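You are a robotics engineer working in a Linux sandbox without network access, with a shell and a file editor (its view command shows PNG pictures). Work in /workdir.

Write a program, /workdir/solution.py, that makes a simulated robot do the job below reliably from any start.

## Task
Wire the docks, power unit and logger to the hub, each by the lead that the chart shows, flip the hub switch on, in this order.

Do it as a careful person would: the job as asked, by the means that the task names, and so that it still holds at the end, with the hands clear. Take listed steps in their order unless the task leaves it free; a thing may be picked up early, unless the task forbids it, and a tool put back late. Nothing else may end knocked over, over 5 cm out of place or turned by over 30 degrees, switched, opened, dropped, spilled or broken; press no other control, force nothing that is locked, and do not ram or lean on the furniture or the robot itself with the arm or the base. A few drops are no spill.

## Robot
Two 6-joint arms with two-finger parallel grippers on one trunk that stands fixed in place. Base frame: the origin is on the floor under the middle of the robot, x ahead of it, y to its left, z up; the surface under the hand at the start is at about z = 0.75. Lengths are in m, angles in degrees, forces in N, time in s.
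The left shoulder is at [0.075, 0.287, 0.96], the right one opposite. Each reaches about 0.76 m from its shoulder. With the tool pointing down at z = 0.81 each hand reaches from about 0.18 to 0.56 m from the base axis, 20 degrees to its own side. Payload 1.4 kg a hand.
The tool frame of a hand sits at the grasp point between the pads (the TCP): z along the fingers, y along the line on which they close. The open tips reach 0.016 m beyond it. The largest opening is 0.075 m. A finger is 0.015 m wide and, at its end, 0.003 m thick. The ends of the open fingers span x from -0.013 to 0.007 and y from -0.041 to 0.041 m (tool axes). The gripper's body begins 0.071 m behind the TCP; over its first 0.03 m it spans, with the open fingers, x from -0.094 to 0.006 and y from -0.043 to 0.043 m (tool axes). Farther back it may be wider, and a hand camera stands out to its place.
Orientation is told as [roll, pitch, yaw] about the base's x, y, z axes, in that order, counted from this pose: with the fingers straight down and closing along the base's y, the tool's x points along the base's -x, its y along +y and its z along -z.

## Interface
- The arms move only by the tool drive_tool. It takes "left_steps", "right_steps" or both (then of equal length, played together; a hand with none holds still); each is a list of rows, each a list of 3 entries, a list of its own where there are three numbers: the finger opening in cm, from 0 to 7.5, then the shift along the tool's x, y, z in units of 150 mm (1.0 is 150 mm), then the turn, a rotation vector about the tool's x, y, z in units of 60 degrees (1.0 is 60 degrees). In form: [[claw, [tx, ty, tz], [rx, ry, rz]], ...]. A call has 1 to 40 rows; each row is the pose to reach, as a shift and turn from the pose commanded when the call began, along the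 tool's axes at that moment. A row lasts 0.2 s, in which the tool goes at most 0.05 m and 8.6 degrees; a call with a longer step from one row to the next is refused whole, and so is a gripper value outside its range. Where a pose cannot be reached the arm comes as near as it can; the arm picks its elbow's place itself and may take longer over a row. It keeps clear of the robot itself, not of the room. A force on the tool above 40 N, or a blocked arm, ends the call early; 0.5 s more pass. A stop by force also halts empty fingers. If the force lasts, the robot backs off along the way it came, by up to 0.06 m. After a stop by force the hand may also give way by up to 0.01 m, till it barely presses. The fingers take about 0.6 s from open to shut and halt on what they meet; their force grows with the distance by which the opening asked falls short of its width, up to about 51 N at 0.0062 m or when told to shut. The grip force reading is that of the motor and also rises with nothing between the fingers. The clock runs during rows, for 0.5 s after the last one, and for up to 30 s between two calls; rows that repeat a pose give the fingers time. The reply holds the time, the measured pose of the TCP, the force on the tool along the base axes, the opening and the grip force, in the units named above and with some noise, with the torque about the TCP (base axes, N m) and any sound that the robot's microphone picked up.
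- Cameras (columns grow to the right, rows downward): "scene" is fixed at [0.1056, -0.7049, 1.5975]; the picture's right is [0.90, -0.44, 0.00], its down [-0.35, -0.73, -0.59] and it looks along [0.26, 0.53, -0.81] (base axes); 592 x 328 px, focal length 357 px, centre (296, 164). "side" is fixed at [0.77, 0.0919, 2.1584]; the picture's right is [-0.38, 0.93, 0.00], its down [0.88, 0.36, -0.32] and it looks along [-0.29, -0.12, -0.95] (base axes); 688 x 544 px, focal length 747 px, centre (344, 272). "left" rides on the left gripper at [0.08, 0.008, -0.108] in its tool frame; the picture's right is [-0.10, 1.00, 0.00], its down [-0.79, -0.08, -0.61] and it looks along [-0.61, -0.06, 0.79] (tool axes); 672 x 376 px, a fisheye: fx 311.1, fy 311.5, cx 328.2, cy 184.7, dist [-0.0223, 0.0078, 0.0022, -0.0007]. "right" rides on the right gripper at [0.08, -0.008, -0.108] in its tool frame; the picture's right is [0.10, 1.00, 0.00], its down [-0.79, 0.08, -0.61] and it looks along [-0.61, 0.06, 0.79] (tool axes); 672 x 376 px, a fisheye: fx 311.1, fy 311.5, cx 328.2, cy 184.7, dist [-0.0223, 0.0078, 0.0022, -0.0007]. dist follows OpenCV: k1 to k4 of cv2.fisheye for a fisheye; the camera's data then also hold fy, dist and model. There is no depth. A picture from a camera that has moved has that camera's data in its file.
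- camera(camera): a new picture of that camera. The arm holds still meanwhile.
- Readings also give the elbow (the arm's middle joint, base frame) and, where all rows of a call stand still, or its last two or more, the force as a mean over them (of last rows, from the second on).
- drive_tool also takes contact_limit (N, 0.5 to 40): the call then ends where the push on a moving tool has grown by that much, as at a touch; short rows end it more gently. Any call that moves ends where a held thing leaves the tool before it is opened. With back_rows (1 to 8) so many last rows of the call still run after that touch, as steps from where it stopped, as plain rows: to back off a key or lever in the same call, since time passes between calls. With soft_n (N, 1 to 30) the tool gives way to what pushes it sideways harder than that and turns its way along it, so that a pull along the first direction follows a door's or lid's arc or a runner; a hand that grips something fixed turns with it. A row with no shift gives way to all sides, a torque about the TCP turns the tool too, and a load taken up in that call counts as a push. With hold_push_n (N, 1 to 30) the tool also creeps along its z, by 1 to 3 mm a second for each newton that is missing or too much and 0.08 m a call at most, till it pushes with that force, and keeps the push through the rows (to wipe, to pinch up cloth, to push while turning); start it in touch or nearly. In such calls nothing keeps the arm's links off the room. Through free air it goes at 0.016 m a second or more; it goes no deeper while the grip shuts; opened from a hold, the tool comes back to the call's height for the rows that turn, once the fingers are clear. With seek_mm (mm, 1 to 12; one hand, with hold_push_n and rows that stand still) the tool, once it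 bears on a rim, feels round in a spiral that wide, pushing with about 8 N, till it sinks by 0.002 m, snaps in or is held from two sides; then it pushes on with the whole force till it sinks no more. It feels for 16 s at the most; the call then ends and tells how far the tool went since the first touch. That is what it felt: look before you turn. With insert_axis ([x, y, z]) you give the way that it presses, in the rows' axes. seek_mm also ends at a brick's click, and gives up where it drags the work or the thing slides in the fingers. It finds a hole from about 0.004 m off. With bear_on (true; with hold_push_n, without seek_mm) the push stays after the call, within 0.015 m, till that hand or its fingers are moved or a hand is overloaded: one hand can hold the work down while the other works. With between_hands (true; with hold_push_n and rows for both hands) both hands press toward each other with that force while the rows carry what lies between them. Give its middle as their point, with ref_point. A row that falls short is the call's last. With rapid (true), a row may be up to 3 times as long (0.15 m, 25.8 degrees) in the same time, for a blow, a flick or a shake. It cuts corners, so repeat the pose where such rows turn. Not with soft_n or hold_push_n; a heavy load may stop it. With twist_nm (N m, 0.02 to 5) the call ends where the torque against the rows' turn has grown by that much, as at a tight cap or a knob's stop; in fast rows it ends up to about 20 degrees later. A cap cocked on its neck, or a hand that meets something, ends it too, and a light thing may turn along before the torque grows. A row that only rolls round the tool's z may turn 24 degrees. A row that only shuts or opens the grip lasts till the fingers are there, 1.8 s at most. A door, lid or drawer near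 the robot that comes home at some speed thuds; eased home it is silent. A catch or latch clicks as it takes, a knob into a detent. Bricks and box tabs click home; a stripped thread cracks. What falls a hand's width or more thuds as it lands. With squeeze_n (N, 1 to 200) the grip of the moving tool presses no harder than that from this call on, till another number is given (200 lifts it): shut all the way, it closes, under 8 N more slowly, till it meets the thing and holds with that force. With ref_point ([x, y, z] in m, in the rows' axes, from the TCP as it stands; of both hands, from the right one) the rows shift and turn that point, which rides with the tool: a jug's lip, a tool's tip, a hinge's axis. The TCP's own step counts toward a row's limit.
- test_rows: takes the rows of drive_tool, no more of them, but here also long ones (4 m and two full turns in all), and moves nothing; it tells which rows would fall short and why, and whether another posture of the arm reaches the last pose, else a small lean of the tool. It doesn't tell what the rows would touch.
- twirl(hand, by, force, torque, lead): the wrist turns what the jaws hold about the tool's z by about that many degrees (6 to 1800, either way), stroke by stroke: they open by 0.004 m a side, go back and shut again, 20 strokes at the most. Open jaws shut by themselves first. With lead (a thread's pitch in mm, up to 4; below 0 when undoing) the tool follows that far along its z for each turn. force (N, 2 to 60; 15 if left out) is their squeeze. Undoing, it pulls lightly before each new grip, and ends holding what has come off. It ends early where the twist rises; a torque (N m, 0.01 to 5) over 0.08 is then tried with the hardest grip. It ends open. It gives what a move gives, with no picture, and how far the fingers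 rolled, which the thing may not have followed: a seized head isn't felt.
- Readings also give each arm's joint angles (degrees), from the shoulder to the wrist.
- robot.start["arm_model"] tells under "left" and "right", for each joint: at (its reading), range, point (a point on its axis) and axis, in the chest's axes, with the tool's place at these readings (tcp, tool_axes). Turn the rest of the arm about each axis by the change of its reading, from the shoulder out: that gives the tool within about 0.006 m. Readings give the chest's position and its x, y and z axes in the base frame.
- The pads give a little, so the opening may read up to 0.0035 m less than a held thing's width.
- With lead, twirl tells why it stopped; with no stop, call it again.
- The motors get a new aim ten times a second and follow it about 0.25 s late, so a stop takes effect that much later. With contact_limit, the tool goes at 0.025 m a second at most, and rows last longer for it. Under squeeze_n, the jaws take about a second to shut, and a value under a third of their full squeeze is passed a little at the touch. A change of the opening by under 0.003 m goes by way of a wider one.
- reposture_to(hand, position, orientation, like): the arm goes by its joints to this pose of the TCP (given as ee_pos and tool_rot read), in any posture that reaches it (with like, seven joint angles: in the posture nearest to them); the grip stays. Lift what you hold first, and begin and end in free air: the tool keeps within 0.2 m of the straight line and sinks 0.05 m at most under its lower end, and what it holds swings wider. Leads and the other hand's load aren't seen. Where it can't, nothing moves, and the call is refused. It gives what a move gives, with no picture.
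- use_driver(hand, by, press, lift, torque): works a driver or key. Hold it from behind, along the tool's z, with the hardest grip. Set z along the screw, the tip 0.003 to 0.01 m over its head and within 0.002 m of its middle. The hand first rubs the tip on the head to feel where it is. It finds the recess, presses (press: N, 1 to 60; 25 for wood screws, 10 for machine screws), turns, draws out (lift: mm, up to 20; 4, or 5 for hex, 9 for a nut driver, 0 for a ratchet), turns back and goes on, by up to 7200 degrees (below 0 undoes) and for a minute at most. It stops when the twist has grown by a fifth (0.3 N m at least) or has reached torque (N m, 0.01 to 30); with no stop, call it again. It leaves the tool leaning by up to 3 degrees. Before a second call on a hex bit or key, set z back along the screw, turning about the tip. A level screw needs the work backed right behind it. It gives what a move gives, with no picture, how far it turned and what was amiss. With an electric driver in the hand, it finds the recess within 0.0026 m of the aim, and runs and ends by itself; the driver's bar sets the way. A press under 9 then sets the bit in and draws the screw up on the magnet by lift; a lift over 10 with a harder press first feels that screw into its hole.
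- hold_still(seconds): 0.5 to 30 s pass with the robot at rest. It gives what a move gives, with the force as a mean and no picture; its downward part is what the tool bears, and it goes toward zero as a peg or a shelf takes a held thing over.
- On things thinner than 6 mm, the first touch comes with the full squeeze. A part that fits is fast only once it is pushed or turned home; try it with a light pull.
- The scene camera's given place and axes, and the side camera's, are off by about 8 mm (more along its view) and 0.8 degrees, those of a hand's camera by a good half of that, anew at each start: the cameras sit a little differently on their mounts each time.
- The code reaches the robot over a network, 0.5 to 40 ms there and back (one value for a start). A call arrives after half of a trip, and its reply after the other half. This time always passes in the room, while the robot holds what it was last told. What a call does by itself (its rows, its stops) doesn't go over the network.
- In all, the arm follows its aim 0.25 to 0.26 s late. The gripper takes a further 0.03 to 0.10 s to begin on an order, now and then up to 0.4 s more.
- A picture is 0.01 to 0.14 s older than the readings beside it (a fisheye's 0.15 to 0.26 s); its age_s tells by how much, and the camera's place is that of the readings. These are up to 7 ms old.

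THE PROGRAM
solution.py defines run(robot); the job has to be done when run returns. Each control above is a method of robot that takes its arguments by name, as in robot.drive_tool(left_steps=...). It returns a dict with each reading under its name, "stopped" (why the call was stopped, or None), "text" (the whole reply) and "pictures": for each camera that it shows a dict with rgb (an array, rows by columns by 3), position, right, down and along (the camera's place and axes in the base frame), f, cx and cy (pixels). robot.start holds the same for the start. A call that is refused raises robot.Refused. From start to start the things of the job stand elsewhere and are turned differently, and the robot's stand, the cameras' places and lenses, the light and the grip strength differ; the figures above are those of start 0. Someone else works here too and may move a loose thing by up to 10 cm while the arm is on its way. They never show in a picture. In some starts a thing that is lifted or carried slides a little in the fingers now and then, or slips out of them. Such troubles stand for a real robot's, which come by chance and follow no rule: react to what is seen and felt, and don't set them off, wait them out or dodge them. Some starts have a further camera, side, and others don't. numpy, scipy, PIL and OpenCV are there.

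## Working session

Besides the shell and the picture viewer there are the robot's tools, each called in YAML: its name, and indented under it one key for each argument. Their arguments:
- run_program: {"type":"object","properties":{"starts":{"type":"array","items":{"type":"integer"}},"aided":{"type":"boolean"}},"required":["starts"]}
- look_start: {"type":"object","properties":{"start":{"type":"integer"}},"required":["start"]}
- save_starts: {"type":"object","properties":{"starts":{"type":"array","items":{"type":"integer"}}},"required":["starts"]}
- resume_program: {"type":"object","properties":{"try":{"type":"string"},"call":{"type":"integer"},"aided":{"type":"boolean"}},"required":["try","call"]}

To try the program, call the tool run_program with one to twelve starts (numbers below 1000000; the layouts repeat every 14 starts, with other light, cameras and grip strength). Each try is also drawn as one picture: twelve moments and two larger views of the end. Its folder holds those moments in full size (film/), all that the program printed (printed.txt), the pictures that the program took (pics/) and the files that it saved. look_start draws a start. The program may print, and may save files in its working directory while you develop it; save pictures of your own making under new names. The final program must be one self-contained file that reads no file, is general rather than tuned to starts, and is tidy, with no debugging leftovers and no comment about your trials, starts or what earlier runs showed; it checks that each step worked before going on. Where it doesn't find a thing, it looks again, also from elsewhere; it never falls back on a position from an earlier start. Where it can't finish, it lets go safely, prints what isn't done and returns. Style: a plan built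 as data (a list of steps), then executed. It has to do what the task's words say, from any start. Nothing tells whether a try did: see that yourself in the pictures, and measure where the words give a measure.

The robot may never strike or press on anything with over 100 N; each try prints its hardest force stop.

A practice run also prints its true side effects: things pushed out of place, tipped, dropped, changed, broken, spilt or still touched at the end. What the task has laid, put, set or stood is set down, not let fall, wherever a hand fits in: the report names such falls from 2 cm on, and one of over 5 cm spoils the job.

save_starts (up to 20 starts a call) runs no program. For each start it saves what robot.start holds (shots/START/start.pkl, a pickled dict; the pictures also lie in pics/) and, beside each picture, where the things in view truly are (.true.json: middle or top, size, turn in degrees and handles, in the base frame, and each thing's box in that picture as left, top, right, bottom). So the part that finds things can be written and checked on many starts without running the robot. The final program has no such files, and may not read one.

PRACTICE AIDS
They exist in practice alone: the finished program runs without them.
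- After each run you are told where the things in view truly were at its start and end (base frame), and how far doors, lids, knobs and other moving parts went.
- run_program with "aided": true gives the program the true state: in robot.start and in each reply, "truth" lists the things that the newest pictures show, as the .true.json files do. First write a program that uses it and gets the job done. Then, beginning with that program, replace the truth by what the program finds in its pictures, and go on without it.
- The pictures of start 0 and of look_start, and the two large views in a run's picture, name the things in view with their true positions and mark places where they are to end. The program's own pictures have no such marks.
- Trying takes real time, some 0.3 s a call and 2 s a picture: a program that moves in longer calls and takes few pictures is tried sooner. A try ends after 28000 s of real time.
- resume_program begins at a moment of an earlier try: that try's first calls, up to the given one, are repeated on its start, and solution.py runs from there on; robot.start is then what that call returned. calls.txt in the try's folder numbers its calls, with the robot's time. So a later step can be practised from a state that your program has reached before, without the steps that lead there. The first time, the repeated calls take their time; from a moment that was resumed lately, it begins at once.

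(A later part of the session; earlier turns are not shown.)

```bash
cd /workdir; sed -n 1,330p src/g_job.py
```

```text
# ---------------------------------------------------------------- the job

LEARNING_POSES = [(-0.09, 0.06, 0.18, 0, 12), (-0.04, 0.12, 0.13, -20, 10), (-0.05, 0.1, 0.1, 0, 30),
                  (-0.03, 0.05, 0.09, -40, 35), (0, 0.1, 0.1, -70, 25), (-0.02, 0.05, 0.1, 20, 35),
                  (-0.12, 0.05, 0.12, -10, 15)]
FLEX = 0.00035  # how far the arm yields unseen for each newton that it presses with
SWEEPS = [None, None, X, Y, -X]  # for each try at a socket: the way along which the tip first pushes leads aside
PAD_GIVE = 0.001
LEAST_FILL = {**dict.fromkeys(DOCK_Y, 0.2), "black": 0.5, "white": -0.45}
LEAST_SHARPNESS = 0.41


def from_above(sights):
    return -6 * sights[:, 2]


def pinched(plug, pose, gap):
    """Where the pads bring a plug that was at this pose in the hand, and which of its axes they close along."""
    near_metal = (pose.inv() @ PAD)[2] > -0.01  # there a gap that fits the wrong side means that only the metal is held
    misfit = np.abs(gap + PAD_GIVE - plug.size) + (np.abs(pose.R[1, :2]) < 0.45) * (1 if near_metal else 0.0003)
    if misfit.min() > 0.0018:
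        raise Trouble(f"the fingers are {1000 * gap:.1f} mm apart, which does not fit the plug")
    side, along = misfit.argmin(), unit(pose.z * [1, 0, 1])
    across = np.copysign(1, pose.R[1, side]) * Y
    return Pose.from_axes(pose @ MIDDLE * [1, 0, 1] + BODY / 2 * along, np.cross(across, along) if side else across, along), side


class Job:
    """The steps of the plan.

    ends lists the plugs that belong into sockets so far. seated holds, for each socket that is done,
    its load and the plug's pose.
    """

    def __init__(self, robot):
        self.rig, self.planner = Rig(robot), None
        self.arms, self.ends, self.seated, self.arches = self.rig.arms, [], {}, {}

    @property
    def holder(self):
        return next((arm for arm in self.arms.values() if arm.load), None)

    def calibrate(self):
        """Lets each hand find the devices from many sides, which tells where the hand truly is."""
        for arm in self.arms.values():
            arm.rest()
        for hand, arm in self.arms.items():
            side, pictures = SIDE[hand], []
            arm.model.terms[18:21] = arm.other.model.terms[18:21]
            for x, y, z, yaw, lean in LEARNING_POSES:
                arm.travel(Pose([x, side * y, z], tool_axes(side * yaw, lean)))
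                pictures.append(arm.look())
                note(hand, pictures[-1].quality, tw(pictures[-1].pose.minus(pictures[-1].guess)))  #D
            for y in (0.05, 0.3):
                arm.travel(arm.viewpoint(np.array([-0.16, side * y, 0]), 0.3, from_above, alone=True)[1])
                pictures.append(arm.look())
            if len(arm.model.sightings) < 4:
                raise Trouble(f"the {hand} camera did not find the devices")
            arm.model.learn_tips(pictures, arm.gap)
            note(hand, len(arm.model.sightings), mm(arm.model.terms[:3]), np.degrees(arm.model.terms[3:12]).round(1), mm(arm.model.terms[18:21]))  #D
            arm.opening = 0.025
            arm.rest()
        self.planner = Planner(self.rig)

    def look_at(self, target, distance, liking):
        options = [(*arm.viewpoint(target, distance, liking, alone=True), arm) for arm in self.arms.values()]
        _, tool, arm = min(options, key=lambda option: option[0] + 0.5 * option[2].resting)
        if tool is None:
            raise Trouble("no hand can get a view of that place")
        arm.other.rest()
        arm.travel(tool)
        return arm.look()

    def find(self, load, leniency):
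        """Looks for the loose plug, first where it is expected; returns its pose and pictures of it."""
        places = [spot for spot in SURVEY if not load.fast or norm(spot - load.far) < CORD + 0.05]
        for spot in [load.spot, *sorted(places, key=lambda spot: norm(spot - load.spot))]:
            above = self.look_at(spot, 0.3, from_above)
            found = search_plugs(load.plug, load.colour, [above], load.may_lie_at, 4)
            note('search', load.colour, mm(spot), above.quality, [(round(s), mm(p @ MIDDLE).round().tolist()) for s, p in found])  #D
            for score, guess in found[:2]:
                if score > (8 if load.colour == "white" else 20) and load.may_lie_at(guess @ MIDDLE):
                    pose, pictures = self.inspect(load, guess, above, leniency)
                    if pictures:
                        return pose, [above, *pictures]
                    load.strike(guess @ MIDDLE, 2)
                    load.strike(pose @ MIDDLE, 3)
        load.strikes = NOWHERE
        raise Lost(f"the {load.colour} lead's {load.plug.name} plug was not found")

    def trace(self, load, pose, pictures):
        """Notes the course of a lead that stands in a socket and has its loose plug at this pose."""
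        if load.fast:
            self.rig.lead = trace_lead(slack_lead(pose @ CORD_END, -pose.z, load.far, Z), load.colour, pictures)[3:]

    def inspect(self, load, pose, above, leniency):
        """Takes a close look at what may be the plug. Returns its pose, and two pictures if it is."""
        ray, pictures = unit(pose @ MIDDLE - above.pose.p), [above]
        kinds = (USB_A, USB_C) if load.colour in DOCK_Y and not load.fast else (load.plug,)
        least_fill = LEAST_FILL[load.colour] - 3 * leniency
        pose = pose.shifted(ray * max((pose @ MIDDLE)[2] - 0.015, 0) / max(-ray[2], 0.3))
        self.trace(load, pose, pictures)

        def framed(picture):
            return picture.sees(picture.project(pose @ (1.3 * load.plug.corners)), norm(pose.p - picture.pose.p)).mean() > 0.9

        def aslant(sights):
            apart = sum(np.minimum(degrees_between(sights, pose.p - picture.pose.p), 40) / 12 for picture in pictures)
            steep = np.minimum(-sights[:, 2], 0.65 if pictures else 1)
            return apart + 5 * steep - 1.5 * np.abs(sights @ pose.z) - np.maximum(sights[:, 1], 0)

        def along_ray(spots):
            return load.may_lie_at(spots) & (norm(np.cross(spots - above.pose.p, ray)) < 0.025)

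        for _ in range(3):
            pictures = [picture for picture in pictures if framed(picture)][-1:]
            pictures.append(self.look_at(pose @ MIDDLE, 0.2, aslant))
            starts = [pose] + [pose for _, pose in search_plugs(load.plug, load.colour, pictures, along_ray, 1)]
            views = [View(picture, load.colour, starts[-1] @ MIDDLE) for picture in pictures]
            fits = [(*fit_resting(plug, views, starts), plug) for plug in kinds]
            pose, _, plug = max(fits, key=lambda fit: fit[1])
            fill, sharpness = np.transpose([view.agreement(plug, pose) for view in views])
            note('inspect', plug.name, desc(pose), [round(f[1]) for f in fits], np.round([fill, sharpness], 2).T.tolist(), pictures[-1].quality)  #D
            show('inspect', views, plug, pose, starts[-1])  #D
            if not load.may_lie_at(pose @ MIDDLE):
                break
            if framed(pictures[-1]) and (fill[-1] < least_fill or sharpness[-1] < LEAST_SHARPNESS - leniency):
                break
            if sum(map(framed, pictures)) == 2 and fill[0] > least_fill - 0.4 and sharpness[0] > LEAST_SHARPNESS - 0.07 - leniency:
                return pose, pictures if plug is load.plug else None
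        return pose, None

    def pick(self, load, leniency):
        plug = load.plug
        pose, pictures = self.find(load, leniency)
        load.twist, load.far = 0.0, load.far if load.fast else None
        load.follow(pose)
        load.socket = max(load.sockets, key=lambda socket: norm(SOCKETS[socket] - load.far))
        self.trace(load, pose, pictures)
        move = self.planner.plan(load, pose, pictures=pictures[1:])
        if not move:
            raise Lost(f"the {load.colour} plug lies where no hand can take it")
        arm, grip = move["arm"], pose.inv() @ move["tool"]
        arm.other.rest()
        arm.opening = move["width"] + move["play"]
        arm.travel(above_table(move["tool"], arm.opening).backed(STAND_OFF))
        arm.failures.append((arm.model.joints(move["tool"]), 25))
        load.strike(pose @ MIDDLE, 1)
        views = [View(picture, load.colour, pose @ MIDDLE, slack=slack)
                 for picture, slack in zip([*pictures[1:], arm.look()], (0.0015, 0.001, 0.0003))]
        pose = fit_plug(plug, views, pose, [0.0015, 0.0015, 0.0015, 4, 4, 8], resting(plug))[0]
        fill, sharpness = views[-1].agreement(plug, pose)
        note('pregrasp', desc(pose), np.round([fill, sharpness], 2), 'grip slant', degrees_between(grip.z, Z).round(), mm(grip @ PAD), mm(arm.opening), 'roll', np.degrees(np.arcsin((pose @ grip).y[2])).round())  #D
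        show('pregrasp', views, plug, pose, pose)  #D
        if fill < LEAST_FILL[load.colour] - 0.5 or sharpness < LEAST_SHARPNESS - 0.1 - leniency:
            raise Trouble(f"the {load.colour} plug is no longer where it was")
        wide, tool = (above_table(pose @ grip, opening) for opening in (arm.opening, move["width"] + SNUG))
        arm.settle(wide.backed(0.015), 0.0015, tries=3)
        arm.settle(wide.backed(0.004), 0.0015, 0.5, tries=1)
        if norm(wide.p - tool.p) > 0.0008:
            arm.drive([arm.model.joints(wide) + arm.sag])
            arm.grip(move["width"] + SNUG)
        if (tool @ FINGERTIP)[2] < 0.008:
            arm.drive([arm.pressing(tool.backed(-0.002), FINGERTIP, -force * Z) + arm.sag for force in (0, 1, 2)])
        else:
            arm.settle(tool, shake=0.5, tries=1)
        note('at grasp', tw(arm.pose.minus(tool)))  #D
        gap = arm.grip(0)
        note('gap', mm(gap))  #D
        load.pose, arm.load = pinched(plug, tool.inv() @ pose, gap)[0], load
        load.doubt, load.strikes = 2, load.strikes[:-1]
        arm.failures.pop()
        arm.slide(tool.backed(STAND_OFF))

    def measure(self, arm):
        """Finds how the plug sits in the hand, by both hands' cameras, and returns their pictures."""
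        load, pictures = arm.load, [arm.look(), arm.other.look()]
        guess, side = pinched(load.plug, load.pose, arm.gap)
        views = [View(picture, load.colour, guess @ MIDDLE, pictures[0].tool, slack, in_hand=True)
                 for picture, slack in zip(pictures, (0.0003, 0.0013))]
        loose, fits = np.arange(3) != side, []
        for start, doubt, handicap in ((guess, load.doubt, 0), (guess, 6, 15), (guess, 6, 15), (guess @ END_FOR_END, 4, 25)):
            spread = np.concatenate([np.where(loose, 0.0008 * doubt, 0.0004), np.where(loose, 1.5, 3 * doubt)])
            pose, score = fit_plug(load.plug, views, start, spread)
            fits.append((score - handicap, pose))
        pose = max(fits, key=lambda fit: fit[0])[1]
        agreement = np.array([view.agreement(load.plug, pose) for view in views])  #D
        note('measure', arm.hand, mm(arm.gap), mm(pose @ MIDDLE - load.pose @ MIDDLE), np.degrees(pose.minus(load.pose)[3:]).round(1), 'slant', degrees_between(pose.z, Z).round(), [round(f[0]) for f in fits], agreement.round(2).tolist(), [p.quality for p in pictures], *[mm(p.pose.p - p.guess.p) for p in pictures])  #D
        show('measure', views, load.plug, pose, guess)  #D
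        load.pose, load.doubt = pose, 1.3
        return pictures

    def hand_over(self, giver, step):
        load, taker, grips = giver.load, giver.other, step["grips"]
        plug, width = load.plug, float(grip_gap(load.plug, grips[0]))
        tool = step["place"] @ load.pose.inv()
        if giver.nearness(giver.model.joints(tool)) > 1 + giver.nearness(giver.model.joints(tool), alone=True):
            taker.rest()
        giver.travel(tool)
        taker.opening = width + PLAY
        taker.travel((giver.pose @ load.pose @ grips[step["station"]]).backed(STAND_OFF))
        before = load.pose
        own, seen = self.measure(giver)
        if before.angle_to(load.pose) > 25:
            raise Trouble(f"the {load.colour} plug has turned in the fingers")
        pose = own.tool @ load.pose
        views = [View(picture, load.colour, pose @ MIDDLE, slack=slack, in_hand=True)
                 for picture, slack in ((own, 0.001), (seen, 0.0001))]
        pose = fit_plug(plug, views, pose, [0.001, 0.001, 0.001, 1, 1, 1])[0]
        costs = squeeze(hands_apart(plug, load.pose.inv(), grips)) + step["onward"]
        note('handover', costs.round(1), step['station'])  #D
        if not costs.min() < step["onward"][step["station"]] + 12:
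            raise Trouble("there is no room on the plug for the other hand")
        grip = grips[costs.argmin()]
        tool = taker.pose @ seen.tool.inv() @ pose @ grip
        taker.failures.append((taker.model.joints(tool), 25))
        taker.settle(tool.backed(0.025), 0.0012, tries=3)
        taker.settle(tool, 0.001, 0.5, tries=2)
        glance(self.rig, 'meet')  #D
        taken = pinched(plug, grip.inv(), taker.grip(0))[0]
        note('taken', mm(taker.gap), tw(taker.pose.minus(tool)))  #D
        taker.failures.pop()
        leaving = giver.pose.backed(STAND_OFF)
        load.pose, load.doubt, giver.load, taker.load = taken, 2, None, load
        giver.grip(giver.gap + PLAY)
        giver.slide(leaving)
        self.measure(taker)

    def in_plain_view(self, colour, points, sights):
        """For each line of sight, the share of the points that are not hidden and have nothing of this colour behind them."""
        alike = self.rig.boxes[[colour in paints for paints in self.rig.paints]]
        return 1 - np.mean([hidden(point - 0.012 * sights, point - sights, self.rig.boxes)
                            | hidden(point + 0.015 * sights, point + sights, alike) for point in points], 0)

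    def watch(self, arm, seat, sights):
        """Lets the other hand look at the plug over its socket, along a new line of sight that is added to sights."""
        load, watcher = arm.load, arm.other
        points = seat.p + (load.plug.tip[2] + np.array([[0.002], [0.014], [0.026]])) * Z
        leads = np.vstack([self.rig.lead[6:], self.rig.cords])

        def sideways(lines):
            stale = sum(np.exp(-(degrees_between(lines, sight) / 25) ** 2) for sight in sights)
            crossed = np.exp(-(degrees_between(lines[:, None], points[1] - leads).min(1) / 12) ** 2)
            return (4 * np.minimum(np.abs(lines @ arm.pose.y), 0.8) - 4 * np.maximum(-lines[:, 2] - 0.6, 0)
                    + 3 * self.in_plain_view(load.colour, points, lines) - 2 * stale - crossed)

        cost, tool = watcher.viewpoint(points[1], 0.225, sideways, alone=False)
        note('watch', round(cost, 1), 'twist', round(load.twist))  #D
        if tool is None:
            raise Trouble("the other hand cannot get a view of the socket")
        watcher.travel(tool)
        sights.append(points[1] - tool @ LENS)
        glance(self.rig, 'hover')  #D

    def aim_at(self, arm, seat, sights):
        """Measures the plug over its socket. Returns the tool's pose with the tip at the mouth, and the tip in the tool's frame."""
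        load = arm.load
        for _ in range(3):
            before, own = load.pose, self.measure(arm)[0]
            if before.angle_to(load.pose) > 10:
                load.pose, load.doubt = before, 2
                self.watch(arm, seat, sights)
                own = self.measure(arm)[0]
            carried = arm.pose.inv() @ own.tool @ load.pose
            tool, tip = seat.backed(load.plug.tip[2]) @ carried.inv(), carried @ load.plug.tip
            if before.angle_to(load.pose) < 5:
                break
            if self.planner.seating(arm, load.plug, seat, Pose.join([load.pose.inv()])) > 12:
                raise Trouble(f"the {load.colour} plug has turned in the fingers")
            arm.settle(tool.shifted(0.012 * Z), point=tip, tries=1)
        return tool, tip

    def insert(self, arm, seat):
        load, sights = arm.load, []
        tool = seat.backed(load.plug.tip[2]) @ load.pose.inv()
        descent = arm.model.joints(tool.shifted([0.05 * Z, 0 * Z]))
        if (arm.nearness(descent) - arm.nearness(descent, alone=True)).max() > 1:
            arm.other.rest()
        arm.travel(tool.shifted(0.045 * Z))
        arm.settle(tool.shifted(0.012 * Z), tries=1)
        for attempt, sweep in enumerate(SWEEPS):
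            if attempt % 2 == 0:
                self.watch(arm, seat, sights)
            tool, tip = self.aim_at(arm, seat, sights)
            if sweep is not None:
                way = tool.shifted([0.012 * (Z - sweep), 0.002 * Z - 0.012 * sweep, 0.002 * Z + 0.012 * sweep])
                arm.drive(arm.model.joints(way) + arm.sag, 0.006)
            if self.press(arm, tool, tip):
                return self.let_go(arm, seat)
            arm.settle(tool.shifted(0.01 * Z), point=tip, tries=1)
        arm.failures.append((arm.q, 25))
        raise Trouble(f"the {load.colour} plug did not go into the socket {load.socket}")

    def press(self, arm, tool, tip):
        """Presses the plug's tip down from this pose, if need be feeling round for the socket. Returns whether it snapped in."""
        def pushing(depth, force, aside=0 * X):
            return arm.pressing(tool.shifted(0.004 * aside - depth * Z), tip, 1.5 * aside - force * Z) + arm.sag

        straight = [pushing(depth, force) for depth, force in ((0, 0), (0.002, 0), (0.003, 1), (0.004, 2))]
        radii = np.concatenate([np.linspace(0.3, 1.1, 17), [0.6, 0.3]])
        spiral = about(Z, RANDOM.uniform(0, 360) + 51.0 * np.arange(len(radii))) @ X * radii[:, None]
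        arm.settle(tool.shifted(0.003 * Z), 0.0007, point=tip)
        for way in (straight, [pushing(0.004, 2, aside) for aside in spiral]):
            said = arm.drive(way + [pushing(0.005, 4), pushing(0.006, 6)], pressing=True)
            note('press' if way is straight else 'wiggle', mm(arm.pose @ tip - tool @ tip), 'snap' in said, arm.reading('force'))  #D
            for force in (10, 14, 18, 22):
                if "snap" in said or "blocked" in said or (tool @ tip - arm.pose @ tip)[2] < 0.0012 + FLEX * (force - 4):
                    break
                said = arm.drive([pushing(arm.load.plug.tip[2], force)] * 2, pressing=True)
                note('home', force, mm(arm.pose @ tip - tool @ tip), 'snap' in said, arm.reading('force'))  #D
            if "snap" in said:
                return True
        keep = arm.load.pose; self.measure(arm); arm.load.pose = keep  #D
        arm.load.doubt = 2
        arm.drive(straight[1::-1])
        return False

    def let_go(self, arm, seat):
        load = arm.load
        load.follow(seat)
        self.seated[load.socket], arm.load = (load, seat), None
        if load.fast:
            self.arches[load.colour], self.rig.lead = self.rig.lead[::2], NOWHERE
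        self.note_obstacles()
        arm.drive([arm.q + arm.sag] * 2)
        leaving = arm.pose.backed(STAND_OFF)
        arm.grip(arm.gap + 0.01)
        arm.slide(leaving)
        show('seated', [View(a.look(), load.colour, seat.p) for a in (arm, arm.other)], load.plug, seat, seat)  #D
        glance(self.rig, 'done')  #D
```

```bash
cd /workdir; sed -n 331,620p src/g_job.py; cat src/dbg.py
```

```text
    def note_obstacles(self):
        rig, plugs = self.rig, self.seated.values()
        rig.boxes = np.vstack([FIXTURES] + [[*seat.p[:2] - load.plug.size / 2, 0, *seat.p[:2] + load.plug.size / 2, seat.p[2] - CORD_END[2]]
                                            for load, seat in plugs])
        rig.paints = FIXTURE_PAINT + [[load.colour] for load, _ in plugs]
        rig.cords = np.vstack([NOWHERE, *self.arches.values()])

    def forget(self, socket):
        """Notes that this socket is empty again."""
        self.arches.pop(self.seated.pop(socket)[0].colour, None)
        self.note_obstacles()

    def unplug(self, socket):
        """Takes a plug out of its socket again, in a grip with which it can be put back, and returns it as a load."""
        (seated, seat), grips = self.seated[socket], self.planner.grips
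        plug, load = seated.plug, Load(self.rig, seated.colour, seated.plug, [socket])
        costs = {arm: self.planner.seating(arm, plug, seat, grips) + weakness(plug, grips) for arm in self.arms.values()}
        arm = min(costs, key=lambda arm: costs[arm].min())
        if not np.isfinite(costs[arm].min()):
            raise Trouble(f"no hand can take the plug in the socket {socket}")
        grip = grips[np.unravel_index(costs[arm].argmin(), costs[arm].shape)]
        tool = seat @ grip
        note('unplug', socket, arm.hand, round(costs[arm].min(), 1))  #D
        arm.other.rest()
        arm.opening = float(grip_gap(plug, grip)) + PLAY
        arm.travel(tool.backed(STAND_OFF))
        arm.failures.append((arm.model.joints(tool), 25))
        arm.look()
        arm.settle(tool.backed(0.025), 0.0012, tries=3)
        arm.settle(tool, 0.001, 0.5, tries=2)
        pinched(plug, grip.inv(), arm.grip(0))
        arm.drive([arm.pressing(tool.shifted(height * Z), PAD, force * Z) + arm.sag
                   for height, force in ((0.001, 3), (0.003, 6), (0.006, 8), (0.012, 8), (0.025, 6), (0.04, 0))])
        glance(self.rig, 'unplugged')  #D
        load.pose, arm.load = pinched(plug, grip.inv(), arm.gap)[0], load
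        arm.failures.pop()
        self.rig.popped = False
        self.forget(socket)
        load.far = seated.far
        return load

    def lay_out(self, arm):
        """Lifts the lead until it hangs, so that its far end comes down in the open, well away from the socket."""
        load, socket = arm.load, SOCKETS[arm.load.socket]
        aside = np.sqrt(0.24 ** 2 - (socket[0] + 0.14) ** 2)
        far = min((np.array([-0.14, socket[1] + side * aside, 0]) for side in (1, -1)),
                  key=lambda far: norm(far - load.far) + (abs(far[1]) > 0.33))
        turns = Rotation.random(4000, random_state=RANDOM).as_matrix()
        plugs = Pose(far + 0.3 * Z + 0.06 * turns[..., 2], turns)
        tools = plugs @ load.pose.inv()
        costs = (self.planner.hold_cost(arm, tools) + 3 * np.maximum(-plugs.z[:, 2], 0) + 2 * tools.z[:, 2]
                 - 2 * plugs.z @ unit(socket - far) + 0.005 * np.abs(arm.model.joints(tools) - arm.q).max(-1))
        note('lay out', mm(load.far), mm(far), round(costs.min(), 1), plugs.z[costs.argmin()].round(2))  #D
        if np.isfinite(costs.min()):
            arm.other.rest()
            arm.travel(tools[costs.argmin()])
            self.rig.call("hold_still", seconds=1.5)
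            glance(self.rig, 'hanging')  #D
            load.far, load.twist = far, 0.0

    def lay_down(self, arm):
        """Sets the plug down on the table in front of the hub."""
        load, count = arm.load, 3000
        tools = Pose(RANDOM.uniform([-0.17, -0.3, 0], [-0.09, 0.3, 0], (count, 3)),
                     tool_axes(RANDOM.uniform(-180, 180, count), RANDOM.uniform(-35, 50, count)))
        tools = above_table(tools.shifted((0.003 - (tools @ load.pose @ load.plug.corners)[..., 2].min(1))[:, None] * Z), arm.gap + PLAY)
        plugs = tools @ load.pose
        costs = (self.planner.hold_cost_near(arm, tools, arm.gap + PLAY) + load.strain(plugs.shifted(0.04 * Z))
                 + 3 * np.abs(plugs.z[:, 2]) + 2 * dot(plugs.z, unit(load.far - plugs.p)) + 5 * norm(tools.p - arm.pose.p))
        tool = tools[costs.argmin()]
        note('lay down', desc(plugs[costs.argmin()]), round(costs.min(), 1))  #D
        if not np.isfinite(costs.min()):
            raise Trouble(f"there is no place to set the {load.colour} plug down")
        arm.other.rest()
        arm.travel(tool.backed(STAND_OFF))
        arm.slide(tool)
        arm.load = None
        arm.grip(arm.gap + PLAY)
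        arm.slide(tool.backed(STAND_OFF))

    def get_clear(self):
        """After trouble: opens the empty hands, and takes both away from what they are near."""
        for arm in sorted(self.arms.values(), key=lambda arm: arm.load is not None):
            if arm.load and arm.grip(0) < 0.001:
                arm.load = None
            if not arm.load and arm.opening < arm.gap + 0.005:
                arm.grip(min(max(arm.gap + PLAY, 0.02), OPEN))
            ways = [arm.pose.backed(0.05), arm.pose.shifted(0.04 * Z), arm.pose.backed(0.02)][bool(arm.load):]
            for way in ways if arm.nearness(arm.q) > 3 else []:
                with suppress(Trouble):
                    if arm.model.room(way) > 1:
                        arm.slide(way)
                        break

    def empty_hands(self):
        """Sets down what a hand holds."""
        for _ in range(3):
            self.get_clear()
            with suppress(Trouble):
                return self.holder and self.lay_down(self.holder)

    def plug_in(self, load):
        """Brings one end of a lead into its socket, trying again after trouble."""
        moves = picks = searches = 0
        for _ in range(24):
            try:
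                if not self.holder:
                    moves, picks = 0, picks + 1
                    if picks > 5:
                        break
                    self.pick(load, 0.05 * searches)
                    way = load.far - SOCKETS[load.socket]
                    if not load.fast and (load.handled or norm(way) < 0.17 or way[0] > 0):
                        self.lay_out(self.holder)
                    load.handled = True
                arm, moves = self.holder, moves + 1
                fits = np.abs(arm.gap + PAD_GIVE - load.plug.size).min() < 0.0018
                move = fits and moves < 7 and self.planner.plan(load, arm.pose @ load.pose, arm)
                if not move:
                    self.lay_down(arm)
                elif move["passes"]:
                    self.hand_over(arm, move["passes"][0])
                else:
                    self.insert(arm, move["seat"])
            except Trouble as trouble:
                note('TROUBLE', trouble)  #D
                glance(self.rig, 'trouble')  #D
                self.get_clear()
                searches += isinstance(trouble, Lost)
            if load.socket in self.seated:
                return
            if searches > (not load.fast):
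                break
        raise Trouble(f"the {load.colour} plug did not get into the socket {load.socket}")

    def is_seated(self, socket):
        """Whether a plug is seen in this socket."""
        (load, seat), seen, sharpness = self.seated[socket], [], []
        points = seat.p + np.array([[0.004], [0.014], [0.024]]) * Z

        def plainly(sights):
            stale = sum(np.exp(-(degrees_between(sights, sight) / 25) ** 2) for sight in seen)
            return 4 * self.in_plain_view(load.colour, points, sights) - 5 * np.maximum(-sights[:, 2] - 0.6, 0) - 3 * stale

        for enough in (0.55, 0.5, 0.45):
            picture = self.look_at(points[1], 0.22, plainly)
            seen.append(points[1] - picture.pose.p)
            sharpness.append(View(picture, load.colour, points[1] + 0.02 * unit(-seen[-1])).agreement(load.plug, seat)[1])
            note('seated?', socket, np.round(sharpness, 2))  #D
            if np.mean(sharpness) > enough - 0.08 * (load.colour == "white"):
                return True
        return False

    def check_plugs(self):
        """If a plug was heard to come out, finds which one."""
        for socket in list(self.seated)[::-1] if self.rig.popped else []:
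            if not self.is_seated(socket):
                self.forget(socket)
                break
        self.rig.popped = False

    def next_load(self, undone, stuck):
        """The plug to see to next. When stuck, that is the lead's other one, even if it is in its socket."""
        ends = [end for end in undone if end[0] == undone[0][0]]
        colour, plug, _ = ends[-stuck]
        load = Load(self.rig, colour, plug, [socket for _, kind, socket in ends if kind is plug])
        for socket, (mate, seat) in self.seated.items():
            if mate.colour == colour and stuck:
                load = self.unplug(socket)
                self.lay_out(self.holder)
                return load
            if mate.colour == colour:
                load.spot, load.far, load.fast = (SOCKETS[load.socket] if mate.fast else mate.far) * [1, 1, 0], seat @ CORD_END, True
        load.handled = stuck
        return load

    def wire(self, colour, *ends):
        """Joins two sockets by a lead, and puts back any plug that comes out meanwhile."""
        self.ends += [(colour, plug, socket) for plug, socket in ends]
        stuck = False
        for _ in range(12):
            try:
                self.check_plugs()
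                undone = [end for end in self.ends if end[2] not in self.seated]
                if not undone:
                    return
                note('-----', *[getattr(a, 'name', a) for a in undone[0]], stuck)  #D
                self.plug_in(self.next_load(undone, stuck))
                stuck = False
                for arm in self.arms.values():
                    arm.failures.clear()
                save_state(self)  #D
            except Trouble as trouble:
                note('STUCK', trouble)  #D
                stuck = True
                self.empty_hands()
                if self.holder:
                    break
        raise Trouble(f"the {colour} lead could not be wired")

    def find_knob(self):
        """The middle of the top of the switch's knob, as it is seen."""
        picture = self.look_at(KNOB_TOP, 0.2, lambda sights: 4 * sights @ [0.5, 0, -0.85])
        spots = KNOB_TOP + 0.001 * np.array([[x, y, 0] for x in range(-14, 15) for y in range(-4, 5)])
        inside = RANDOM.uniform([-0.0065, -0.007, -0.013], [0.0065, 0.007, 0], (400, 3))
        match = picture.sample(picture.project(spots[:, None] + inside), picture.likeness("orange")).mean(1)
        note('knob', mm(spots[match.argmax()]), match.max().round(2), picture.quality)  #D
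        if match.max() < 0.4:
            raise Trouble("the switch was not seen")
        return spots[match.argmax()]

    def slide_knob(self, knob, force):
        """Takes the knob between two fingers and slides it to ON."""
        turns = tool_axes(RANDOM.uniform(-12, 12, 300), RANDOM.uniform(25, 50, 300))
        tools, opening = Pose(knob + 0.001 * Z - turns @ PAD, turns), KNOB[4] - KNOB[1] + 0.01
        costs = {arm: self.planner.hold_cost_near(arm, tools, opening) + np.abs(tools.y[:, 0]) * 20
                 + arm.crowding(arm.model.joints(tools.shifted(KNOB_TRAVEL * X))) for arm in self.arms.values()}
        arm = min(costs, key=lambda arm: costs[arm].min())
        tool = tools[costs[arm].argmin()]
        note('slide', arm.hand, costs[arm].min().round(1), tool.z.round(2))  #D
        if not np.isfinite(costs[arm].min()):
            raise Trouble("no hand can get at the switch")
        arm.other.rest()
        arm.opening = opening
        arm.travel(tool.backed(STAND_OFF))
        arm.settle(tool.backed(0.02), 0.0015, tries=3)
        arm.settle(tool, 0.0015, 0.5, tries=2)
        if arm.grip(0) < 0.008:
            raise Trouble("the fingers missed the switch")
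        said = arm.drive([arm.pressing(tool.shifted(share * KNOB_TRAVEL * X), PAD, share ** 0.5 * force * X) + arm.sag
                          for share in (0.1, 0.25, 0.4, 0.55, 0.7, 0.85, 1, 1)], pressing=True)
        note('slid', mm(arm.gap), tw(arm.pose.minus(tool)), arm.reading('force'))  #D
        glance(self.rig, 'switch')  #D
        arm.drive([arm.q + arm.sag] * 2)
        leaving = arm.pose.backed(STAND_OFF)
        arm.grip(opening)
        arm.slide(leaving)

    def switch_on(self):
        for force in (5, 8, 11, 11, 14, None):
            try:
                knob = self.find_knob()
                if knob[0] > KNOB_TOP[0] + 0.3 * KNOB_TRAVEL:
                    return
                if force:
                    self.slide_knob(knob, force)
            except Trouble as trouble:
                note('TROUBLE', trouble)  #D
                self.get_clear()
        raise Trouble("the switch did not go to ON")

    def withdraw(self):
        """Takes both hands, empty, out of the way."""
        self.empty_hands()
        for arm in self.arms.values():
            for _ in range(3):
                with suppress(Trouble):
                    arm.rest()


PLAN = [
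    ("calibrate",),
    ("wire", "yellow", (USB_A, "2"), (USB_C, "yellow dock")),
    ("wire", "green", (USB_A, "3"), (USB_C, "green dock")),
    ("wire", "red", (USB_A, "1"), (USB_C, "red dock")),
    ("wire", "blue", (USB_A, "4"), (USB_C, "blue dock")),
    ("wire", "black", (BARREL, "POWER"), (BARREL, "power unit")),
    ("wire", "white", (USB_B, "DATA"), (USB_B, "logger")),
    ("switch_on",),
    ("withdraw",),
]


def run(robot):
    job = Job(robot)
    for step, *arguments in PLAN:
        getattr(job, step)(*arguments)

# ---- development aids
import pickle, os, time, glob, traceback
np.set_printoptions(precision=4,suppress=True,linewidth=250)
cv2.setNumThreads(1)
COUNT=[0]; T0=time.time(); GLANCE=[True]; SHOWS=[0]
_call=Rig.call
def _logged(self,name,**a):
    r=_call(self,name,**a); COUNT[0]+=1
    if not isinstance(self.robot,Fake):
        with open('log.pkl','ab') as f: pickle.dump((COUNT[0],name,a,{k:v for k,v in r.items() if k!='pictures' or name=='camera'}),f)
        if name=='test_rows' and 'short' in r['text']: note('   test:',extra(r)[:160])
        if name!='camera' and name!='test_rows' and extra(r).strip(' |'): note('   robot:',extra(r)[:300])
    return r
Rig.call=_logged
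class Fake:
    Refused=KeyError
    def __init__(s,start): s.start=pickle.load(open(f'/workdir/shots/{start}/start.pkl','rb')) if isinstance(start,int) else start
    def camera(s,camera): return s.next
def extra(r): return ' | '.join(l for l in r['text'].split('\n') if not l.startswith(('left_','right_','chest','clock','stops so far')) and 'joints allow' not in l)
def mm(v): return np.round(np.asarray(v,float)*1000,1)
def tw(v): return f'{mm(v[:3])}mm {np.round(np.degrees(v[3:]),1)}deg'
def desc(P): return f'{mm(P@MIDDLE)} yaw {np.degrees(np.arctan2(-P.z[0],P.z[1])):.1f} dip {-np.degrees(np.arcsin(P.z[2])):.1f} roll {np.degrees(np.arcsin(P.x[2])):.1f}'
def note(*a):
    with open('notes.txt','a') as f: print(f'[{COUNT[0]} {time.time()-T0:.0f}s]',*[str(x).replace('np.float64','').replace('np.float32','').replace('np.int64','') for x in a],file=f)
def draw_plug(im,pic,cam,plug,pose,sc=1,off=(0,0),col=(0,255,255)):
    eye=pose.inv()@cam.p
    for (a,b,n1,n2),cr in zip(plug.edges,plug.crease):
        f1,f2=(eye-a)@n1>0,(eye-a)@n2>0
        if f1!=f2 or (f1 and cr):
            px=(pic.project(pose@np.array([a,b]),cam)-off+.5)*sc-.5
            cv2.line(im,*[tuple(np.rint(p*8).astype(int).tolist()) for p in px],col,1,cv2.LINE_AA,3)
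def crop_plug(pic,cam,plug,pose,half=55,sc=2,raw=False):
    c=np.rint(pic.project(pose@MIDDLE,cam)).astype(int).clip(-50,750); off=c-half
    im=cv2.warpAffine(pic.rgb[...,::-1],np.float32([[sc,0,(-off[0]+.5)*sc-.5],[0,sc,(-off[1]+.5)*sc-.5]]),(2*half*sc,)*2,flags=cv2.INTER_CUBIC)
    if not raw: draw_plug(im,pic,cam,plug,pose,sc,off,(255,0,255))
    return im
_vinit=View.__init__
def _vi(self,picture,colour,place,origin=Pose(),slack=0.0007,in_hand=False):
    _vinit(self,picture,colour,place,origin,slack,in_hand); self.args=(colour,place,(np.array(origin.p),np.array(origin.R)),slack)
View.__init__=_vi
_pinit=Picture.__init__
def _pi(self,data): _pinit(self,data); self.data={k:v for k,v in data.items()}
Picture.__init__=_pi
def show(name,views,plug,pose,guess):
    os.makedirs('show',exist_ok=True); SHOWS[0]+=1; P=lambda p:(np.array(p.p),np.array(p.R))
    pickle.dump(([(v.picture.data,P(v.picture.pose),v.picture.depth.astype(np.float16),v.picture.behind[v.args[0]],v.args) for v in views],plug.name,P(pose),P(guess)),open(f'show/{COUNT[0]:04d}_{SHOWS[0]:03d}_{name}.pkl','wb'))
    im=np.hstack([crop_plug(v.picture,v.camera,plug,pose) for v in views])
    cv2.putText(im,f'{COUNT[0]} {name}',(2,12),0,0.45,(255,255,255),1); cv2.imwrite(f'show/{COUNT[0]:04d}_{SHOWS[0]:03d}_{name}.png',im)
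def glance(rig,name):
    if not GLANCE[0]: return
    os.makedirs('glance',exist_ok=True)
    im=rig.call('camera',camera='scene')['pictures']['scene']['rgb'][...,::-1].copy()
    cv2.putText(im,f'{COUNT[0]} {name}',(2,12),0,0.45,(0,255,255),1); cv2.imwrite(f'glance/{COUNT[0]:04d}_{name}.png',im)
def job_state(job):
    rig=job.rig; P=lambda p:(np.array(p.p),np.array(p.R))
    return dict(arms={h:(a.model.terms,a.model.covariance,[(q,*P(c),w) for q,c,w in a.model.sightings],P(a.model.mount),P(a.aim),a.opening,a.model.tips,a.resting) for h,a in rig.arms.items()},
        lead=rig.lead,arches=job.arches,readings={k:v for k,v in rig.readings.items() if k not in('pictures','truth')},
        seated={s:(l.colour,l.plug.name,l.far,P(seat),l.fast) for s,(l,seat) in job.seated.items()})
def save_state(job):
    job.rig.call('hold_still',seconds=0.5); pickle.dump(job_state(job),open(f'state_{len(job.seated)}_{COUNT[0]}.pkl','wb'))
    if len(job.seated)>=UNTIL[0]: raise SystemExit
PLUGS={p.name:p for p in (USB_A,USB_B,USB_C,BARREL)}
UNTIL=[99]
def restore(job,name,planner=True):
    d=pickle.load(open(name,'rb')); rig=job.rig
    for h,(t,c,s,mount,aim,op,tips,resting) in d['arms'].items():
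        a=rig.arms[h]; a.aim,a.opening,a.resting=Pose(*aim),op,resting
        m=a.model=Calibration(h,Pose(*mount)); m.terms,m.covariance,m.tips=t,c,tips
        m.sightings=[(q,Pose(cp,cR),w) for q,cp,cR,w in s]
    rig.readings.update(d['readings'])
    if planner: job.planner=Planner(rig)
    rig.lead,job.arches=d.get('lead',NOWHERE),d.get('arches',{})
    for s,(c,n,far,seat,*fast) in d['seated'].items():
        l=Load(rig,c,PLUGS[n],[s]); l.far=far; l.fast=bool(fast and fast[0]); job.seated[s]=l,Pose(*seat)
    job.note_obstacles()
def develop(robot,steps=range(99),resume=None,until=99):
    job=Job(robot); UNTIL[0]=until
    if resume:
        f=glob.glob(f'/workdir/runs/{resume[0]}/state_*_{resume[1]}.pkl')[0]; restore(job,f); COUNT[0]=resume[1]
    for k in steps:
        if k>=len(PLAN): break
        step,*arguments=PLAN[k]; note('=====',k,step,*arguments[:1])
        try:
            getattr(job,step)(*arguments)
            if k==0: save_state(job)
        except SystemExit: break
        except Exception as e:
            note('FAILED',traceback.format_exc()[-1200:] if not isinstance(e,Trouble) else e); print('failed at',k,e); glance(job.rig,'failed'); job.rig.lead=NOWHERE
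            job.ends=[e for e in job.ends if e[2] in job.seated]
            try: job.empty_hands()
            except Exception as e: note('FAILED again',e)
        if job.holder: break
    import resource; print('seated',len(job.seated),'calls',COUNT[0],'time',round(time.time()-T0),'cpu',round(time.process_time()),'MB',resource.getrusage(0).ru_maxrss//1024)
_jinit=Job.__init__
def _ji(self,robot):
    if 'left' not in robot.start.get('pictures',{}): robot.start['pictures']=Fake(0).start['pictures']
    _jinit(self,robot)
Job.__init__=_ji
```

```bash
cd /workdir; ls runs | tail -20; du -sh runs; df -h /workdir | tail -1; free -m; nproc; cd dev; ls; cat lib.py ed.py sm.py n.sh; python3 sm.py 30 2>&1 | head -120
```

```text
023_start3
024_start0
024_start3
024_start5
025_start0
026_start0
027_start0
028_start0
028_start1
028_start2
028_start4
028_start6
028_start7
029_start0
030_start10
030_start11
030_start13
030_start14
030_start15
030_start9
12G	runs
/dev/vda        252G   14G   68G  17% /
               total        used        free      shared  buff/cache   available
Mem:            3984         398        3155          13         690        3586
Swap:              0           0           0
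2
_all.py
base.py
ch1.py
ch2.py
ch3.py
ch4.py
ds.py
e1.py
e2.py
e3.py
ed.py
fit.py
full.py
gl.py
hovers.pkl
kin.py
lib.py
mask_left.npy
mask_right.npy
mk.sh
mont.py
n.sh
ortho.py
orthos.pkl
p1.py
p2.py
p3.py
pick.py
pk.py
pp.py
sh.py
sm.py
so.py
state0.pkl
state1.pkl
state2.pkl
state3.pkl
state4.pkl
t.py
t1.py
t10.py
t11.py
t12.py
t13.pkl
t13.py
t14.py
t15.py
t2.py
t3.py
t4.py
t5.py
t6.py
t7.py
t8.py
t9.py
tips.pkl
u1.py
u2.py
u3.py
u4.py
u5.py
u6.py
u7.py
u8.py
u9.py
v1.py
v10.py
v2.py
v3.py
v4.py
v5.py
v6.py
v7.py
v8.py
v9.py
w1.py
white.pkl
wv.py
x1.py
x2.py
x3.py
x4.py
xc.py
y1.py
y2.py
y3.py
y4.py
y5.py
y6.py
y7.py
z1.py
z10.py
z2.py
z3.py
z4.py
z5.py
z6.py
z7.py
z8.py
z9.py
zoom.py
import glob,sys,pickle
_src=''.join(open(f).read() for f in sorted(glob.glob('/workdir/src/[a-z]_*.py')))+open('/workdir/src/dbg.py').read()
open('/workdir/dev/_all.py','w').write(_src); exec(compile(_src,'/workdir/dev/_all.py','exec'))
def rundir(n,s='*'): return glob.glob(f'/workdir/runs/{n:03d}_start{s}')[0]
def runlog(n,s='*'):
    with open(rundir(n,s)+'/log.pkl','rb') as f:
        while True:
            try: yield pickle.load(f)
            except EOFError: return
def sheet(ims,cols,name='a'):
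    H=max(i.shape[0] for i in ims); W=max(i.shape[1] for i in ims)
    ims=[cv2.copyMakeBorder(i,0,H-i.shape[0],0,W-i.shape[1],0) for i in ims]
    while len(ims)%cols: ims.append(np.zeros_like(ims[0]))
    cv2.imwrite('/workdir/view/'+name+'.png',np.vstack([np.hstack(ims[k:k+cols]) for k in range(0,len(ims),cols)]))
def note(*a): print(*a)
def load_show(f):
    vs,name,pose,guess=pickle.load(open(f,'rb')); views=[]
    for data,pp,depth,behind,(colour,place,origin,slack) in vs:
        p=Picture(data); p.pose=Pose(*pp); p.depth=depth.astype(np.float32); p.behind[colour]=behind
        views.append(View(p,colour,place,Pose(*origin),slack,"measure" in f))
    return views,PLUGS[name],Pose(*pose),Pose(*guess)
def sub(f,a,b):
    f='/workdir/src/'+f; s=open(f).read(); assert s.count(a)==1,(f,a,s.count(a)); open(f,'w').write(s.replace(a,b))
def between(f,a,b,new):
    f='/workdir/src/'+f; s=open(f).read(); assert s.count(a)==1,(f,a,s.count(a)); i=s.index(a); j=s.index(b,i+1) if b else len(s); open(f,'w').write(s[:i]+new+s[j:])
import sys,glob,re,collections
for d in sorted(glob.glob(f'/workdir/runs/{int(sys.argv[1]):03d}_start*')):
    if len(sys.argv)>3 and d.split('start')[-1] not in sys.argv[3:]: continue
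    print(d.split('/')[-1]); out=[];cur=None
    for l in open(d+'/notes.txt'):
        m=re.match(r'\[(\d+) (\d+)s\] (.*)',l)
        if not m: continue
        n,t,x=m.groups()
        if x.startswith('-----'): w=x.split(); cur=[' '.join([w[1]]+w[3:-1])+('*' if w[-1]=='True' else '')+f'@{n}']; out.append(cur)
        elif x.startswith('===== 7'): cur=[f'switch@{n}']; out.append(cur)
        elif cur is None: continue
        elif x.startswith('search'): cur.append('s')
        elif x.startswith('inspect'): cur.append('i')
        elif x.startswith('gap'): cur.append('G')
        elif x.startswith('taken'): cur.append('H')
        elif x.startswith('press'): cur.append('p')
        elif x.startswith('wiggle'): cur.append('w')
        elif x.startswith('home'): cur.append('h')
        elif x.startswith('lay out'): cur.append('O')
        elif x.startswith('lay down'): cur.append('D')
        elif x.startswith('unplug'): cur.append('U')
        elif x.startswith('knob'): cur.append('k')
        elif x.startswith('slid '): cur.append('S')
        elif x.startswith('seated?'): cur.append('?')
        elif x.startswith('no plan'): cur.append('N')
        elif x.startswith('STUCK'): cur.append(' STUCK ')
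        elif 'heard' in x:
            h=x.split('heard:')[1].strip()
            cur.append('!' if 'snap' in h and 'pop' not in h else f'<{h[:22]} {n}>')
        elif x.startswith('TROUBLE'):
            k=[v for key,v in (('not fit','gap'),('no longer','moved'),('not found','lost'),('no hand can take','notake'),('no free way','noway'),('cannot go','obstr'),('no room','noroom'),('turned in','turned'),('did not go','miss'),('left the tool','slip'),('blocked','blocked'),('force','FORCE'),('view','view')) if key in x]
            cur.append(f'[{k[0] if k else x[8:40]} {n}]')
        elif x.startswith('FAILED'): cur.append(' FAILED')
        elif 'robot:' in x and ('leant' in x or 'struck' in x or 'bump' in x): cur.append(f'<LEAN {n}>')
    for c in out:
        s=''.join(c[1:])
        if (len(sys.argv)>2 and sys.argv[2]=='a') or not re.fullmatch(r's+i{1,2}GH{0,2}ph*w?h*!h?',s): print('  ',c[0],s[:300])
#!/bin/bash
# n.sh run start from to [exclude]
awk -v a=$3 -v b=$4 '{n=substr($1,2)+0} n>=a&&n<=b' /workdir/runs/$(printf %03d $1)_start$2/notes.txt | sed -E 's/^\[([0-9]+) [0-9]+s\]/\1/; s/  +/ /g; s/\(([-0-9.]+)\)/\1/g' | grep -Ev "${5:-settle|zzzz}" | cut -c1-${6:-190}
030_start10
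   yellow yellow dock@132 siGHHHpwpwph!h
   green 3@295 <pop 299>siGHph!h???????
   yellow 2@399 siiiG[gap 421]siiiN[notake 438] STUCK 
   yellow 2*@443 U<pop 459> STUCK ????
   yellow 2*@477 sisiissiiisisisisisi[lost 553]siiiisiiisisiisiiiisssisi[lost 647] STUCK 
   yellow 2*@652 siiisisiiiisiisisiiiiisiissi[lost 762]siiisiiisisisisissisiiii[lost 859] STUCK 
   yellow 2*@864 sssiiisiisisiissisi[lost 935]siissisisssisisi[lost 996] STUCK 
   yellow 2*@1001 sisissisiiiissiiiissi[lost 1072]siiisiiiissiiiisssiissii[lost 1165] STUCK 
   yellow 2*@1170 sssiiisisisisiiisisii[lost 1263]sssisisiiiisiissisi[lost 1341] STUCK 
   yellow 2*@1346 siiiissisiiiiisissiisiisi[lost 1437]siiiiisiissisiiiisiisiiissiiii[lost 1554] STUCK 
   yellow 2*@1559 sssiiisiisiiiisiisisiisi[lost 1649]siiiiiisisiiiisissiiisisisii[lost 1750] STUCK 
   yellow 2*@1755 siiisssisisiiissisi[lost 1820]siiisisiissiiiN[notake 1879] STUCK 
   yellow 2*@1884 siiisisiisisssiisisi[lost 1952]siiiiisssiisiisiiissisi[lost 2032] STUCK  FAILED
   red 1@2040 siisisissisiiissisi[lost 2115]siiississiisiissisi[lost 2183] STUCK 
   red 1*@2188 siiGOHph!h
   red 1@2268 siiisssisisi[lost 2308] STUCK 
   red 1*@2313 U<pop 2327>Opwpwpwh!h
   blue 4@2494 sisiiGH[obstr 2570]ph!h
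   blue blue dock@2609 siGHHpwpwpwpwpw[miss 2784]pwpwh!h
   black power unit@2928 siiiiisiGp!h
   white DATA@2996 siGOHph!h
   white logger@3081 siGHHpwhhhhpwhhhhphhhhwhhhhpwpwhhhh[miss 3306][gap 3325]HHDsiGHHpwp!h
   switch@3492 kSkSkSkSkSk FAILED
030_start11
   green 3@220 siGH[obstr 292][obstr 313]ph!h
   green green dock@348 siiGH[turned 406]pwh!h
   red 1@443 <pop 447>siGphhhhwhhhh<pop 522>pwh!h????????
   blue blue dock@751 siGHHpwpwpwh!h
   black POWER@911 siG[gap 933]siN[notake 946]siN[notake 955] STUCK 
   black POWER*@960 siGOp!h
   white DATA@1088 siiisiiisiisiiiisiGHHpwpw[obstr 1265]pwpwpwpwpw[miss 1385]pwpwpwpwpw[miss 1502]pwpw[obstr 1577]DsiGOHHpwpw[turned 1710]HHphhhhwhhhhphhhhwhhhh<pop 1863>phhhhwhhhhphhhhwhhhhpw[miss 1968]DsiG[gap 2004]siiiGOHph!h??????????????
   white logger@2148 siiGHHH[gap 2234][gap 2243][gap 2252][gap 2261]DsiiiG[gap 2302]siiG[noroom 2341][turned 2352]NDsiG[gap 2407][turned 2418]NDsiG[gap 2453] STUCK 
   white logger*@2458 U<pop 2478>Op!h
   white logger@2513 siisiiGHpwphhhhwhhhhphhhhwhhhhphhhhwhhhhphhhhwhhhh[miss 2762]phhhhwhhhh<pop 2808>phhhhwhhhphhhhwhhhhphhhhwhhhhphh!h???
   white logger@2978 siiiissssiiiiis[noway 3026]siiiisiiiisissiisiiiiisii[lost 3104] STUCK 
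   white logger*@3109 U<pop 3127>Op!h
   white logger@3164 sii[moved 3178]sssisiisssiiiii[lost 3228] STUCK 
   white logger*@3233 U<pop 3249>Op!h
   white logger@3288 s[noway 3296]siisisssissiiii[lost 3352] STUCK 
   white logger*@3357 U<pop 3375>Op!h
   white logger@3408 ssisssiisiisii[lost 3456] STUCK 
   white logger*@3461 U<pop 3477>Oph!h FAILED
   switch@3519 kSkSkSkSkSk FAILED
030_start13
   green 3@222 <pop 224>sisiGH[obstr 287]ph!h?????
   red 1@493 siiiiGp!h
   red red dock@552 sssiiiisiiiiiisiiiiisiis[lost 638] STUCK 
   red red dock*@643 U<pop 659>Op!h
   red red dock@692 siGHpwp!h
   blue blue dock@853 ssiiG[gap 877]siiN[notake 893] STUCK 
   blue blue dock*@898 U<pop 912>Oph!h
   blue blue dock@957 siG[gap 995]HHpwpwh!h
   black power unit@1175 siiGNDsiG[gap 1231]siG[turned 1265]HHpw!h
   white logger@1437 siGHH[gap 1521]HHpwpwpw[obstr 1663]DsiiGHHph!h
   switch@1783 kSkSkSkSkSk FAILED
030_start14
   yellow 2@63 siG[gap 82]siGHp!h
   yellow yellow dock@164 siiGHHHph!h
   green 3@291 <pop 293>siiGHph!h?????
   yellow 2@386 sisiiiiisissis[lost 436] STUCK 
   yellow 2*@441 U<pop 457>Opwpwpwhpwpw[miss 591]phwh!h
   yellow 2@632 siiiG[gap 658]siiisssiss[lost 695] STUCK 
   yellow 2*@700 U<pop 714>Ophh!h
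   yellow 2@753 siG[gap 775]siiGHph!h
   red 1@948 <pop 952>siGHph!h?????????
   green 3@1060 siiiississs[lost 1097] STUCK 
   green 3*@1102 U<pop 1118>Opwh!h
   green 3@1166 siG[gap 1190]siGHphhhwhhph!h
   red red dock@1309 siG[gap 1357]Hpwph!h
   black POWER@1604 siGH[obstr 1667][obstr 1673][obstr 1692]ph!h
   black power unit@1727 siiiG[noroom 1763]HHpwpwpwpwpw[miss 1945]<LEAN 1957>[blocked 1957]<LEAN 1966>[blocked 1966]D[noway 1972]DsiiiGpwphhhhwpwpwpw[miss 2143]pwpwpwpwpw[miss 2265]pwh!h
   white DATA@2302 siG[gap 2351]Hpwhhph!h
   white logger@2445 siG[turned 2475]H[gap 2501][gap 2510][gap 2519][gap 2528][gap 2537]DsiG[noroom 2577]ND[FORCE 2586]NDsiiiGHpwpwpwhhhhpwpw[miss 2784]H[gap 2810][gap 2821][gap 2832][gap 2841]DsiiiisssiG[gap 2900]siG[gap 2927] STUCK 
   white logger*@2934 UO<pop 2954> STUCK D?? STUCK <pop, pop 2987>???
   black power unit*@2994 U STUCK 
   black power unit*@3014 UO<pop, pop, pop 3033>[obstr 3057][obstr 3080]ph!h????
   blue blue dock@3133 siiisiiiisiisisss[lost 3190] STUCK 
   blue blue dock*@3195 U STUCK 
   blue blue dock*@3215 U STUCK 
   blue blue dock*@3235 U STUCK 
   blue blue dock*@3253 U STUCK 
   blue blue dock*@3273 U STUCK  FAILED
   switch@3294 kSkSkSkSkSk FAILED
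030_start15
   yellow 2@63 siG[gap 82]siiGHpwph!h
   red red dock@496 siiiisiG[gap 540]siGHp!h
   black power unit@858 siGpwpwh!h
   white logger@1019 siG[turned 1045][gap 1066][gap 1091][gap 1118][gap 1139]HDsiisiGHpwpwpwpwpw[miss 1357]pwpwpwpwp[obstr 1466]p[obstr 1487]pwpwph!h
   switch@1571 kSkSkSkSkSk FAILED
030_start9
   yellow 2@63 siGHpwph!h
   green 3@235 <pop 239>siiiisisiiiiiisisisiisiiiss[lost 326]siiiisi[obstr 358]ssiisiissiiisisiss[lost 419] STUCK ????
   yellow 2*@438 U<pop 454>Oph!h
   green 3@555 siiGphhhwhhph!h
   red 1@731 siGOp!h
   black POWER@1029 siGOHph!h
   black power unit@1124 siiisisiisiisiiiisiiiisiiii[lost 1211] STUCK 
   black power unit*@1216 U<pop 1234>Oph!h
   black power unit@1279 siiisiG[gap 1348][gap 1371][gap 1398][gap 1421][gap 1442]HDsiGHp!h
   white DATA@1558 siiiGH[turned 1627]ND<pop, pop 1638>siisiisiGOHHp!h STUCK  STUCK  STUCK  STUCK  STUCK  STUCK  STUCK  STUCK  STUCK ???
   white DATA*@1825 siiGO[turned 1862]NDsiGOHpwh!h
   white logger@1966 siisiisisiiiiiisiiiiisiiiisi[lost 2052] STUCK  FAILED
   switch@2060 kSkSkSkSk[FORCE 2156]k FAILED
```

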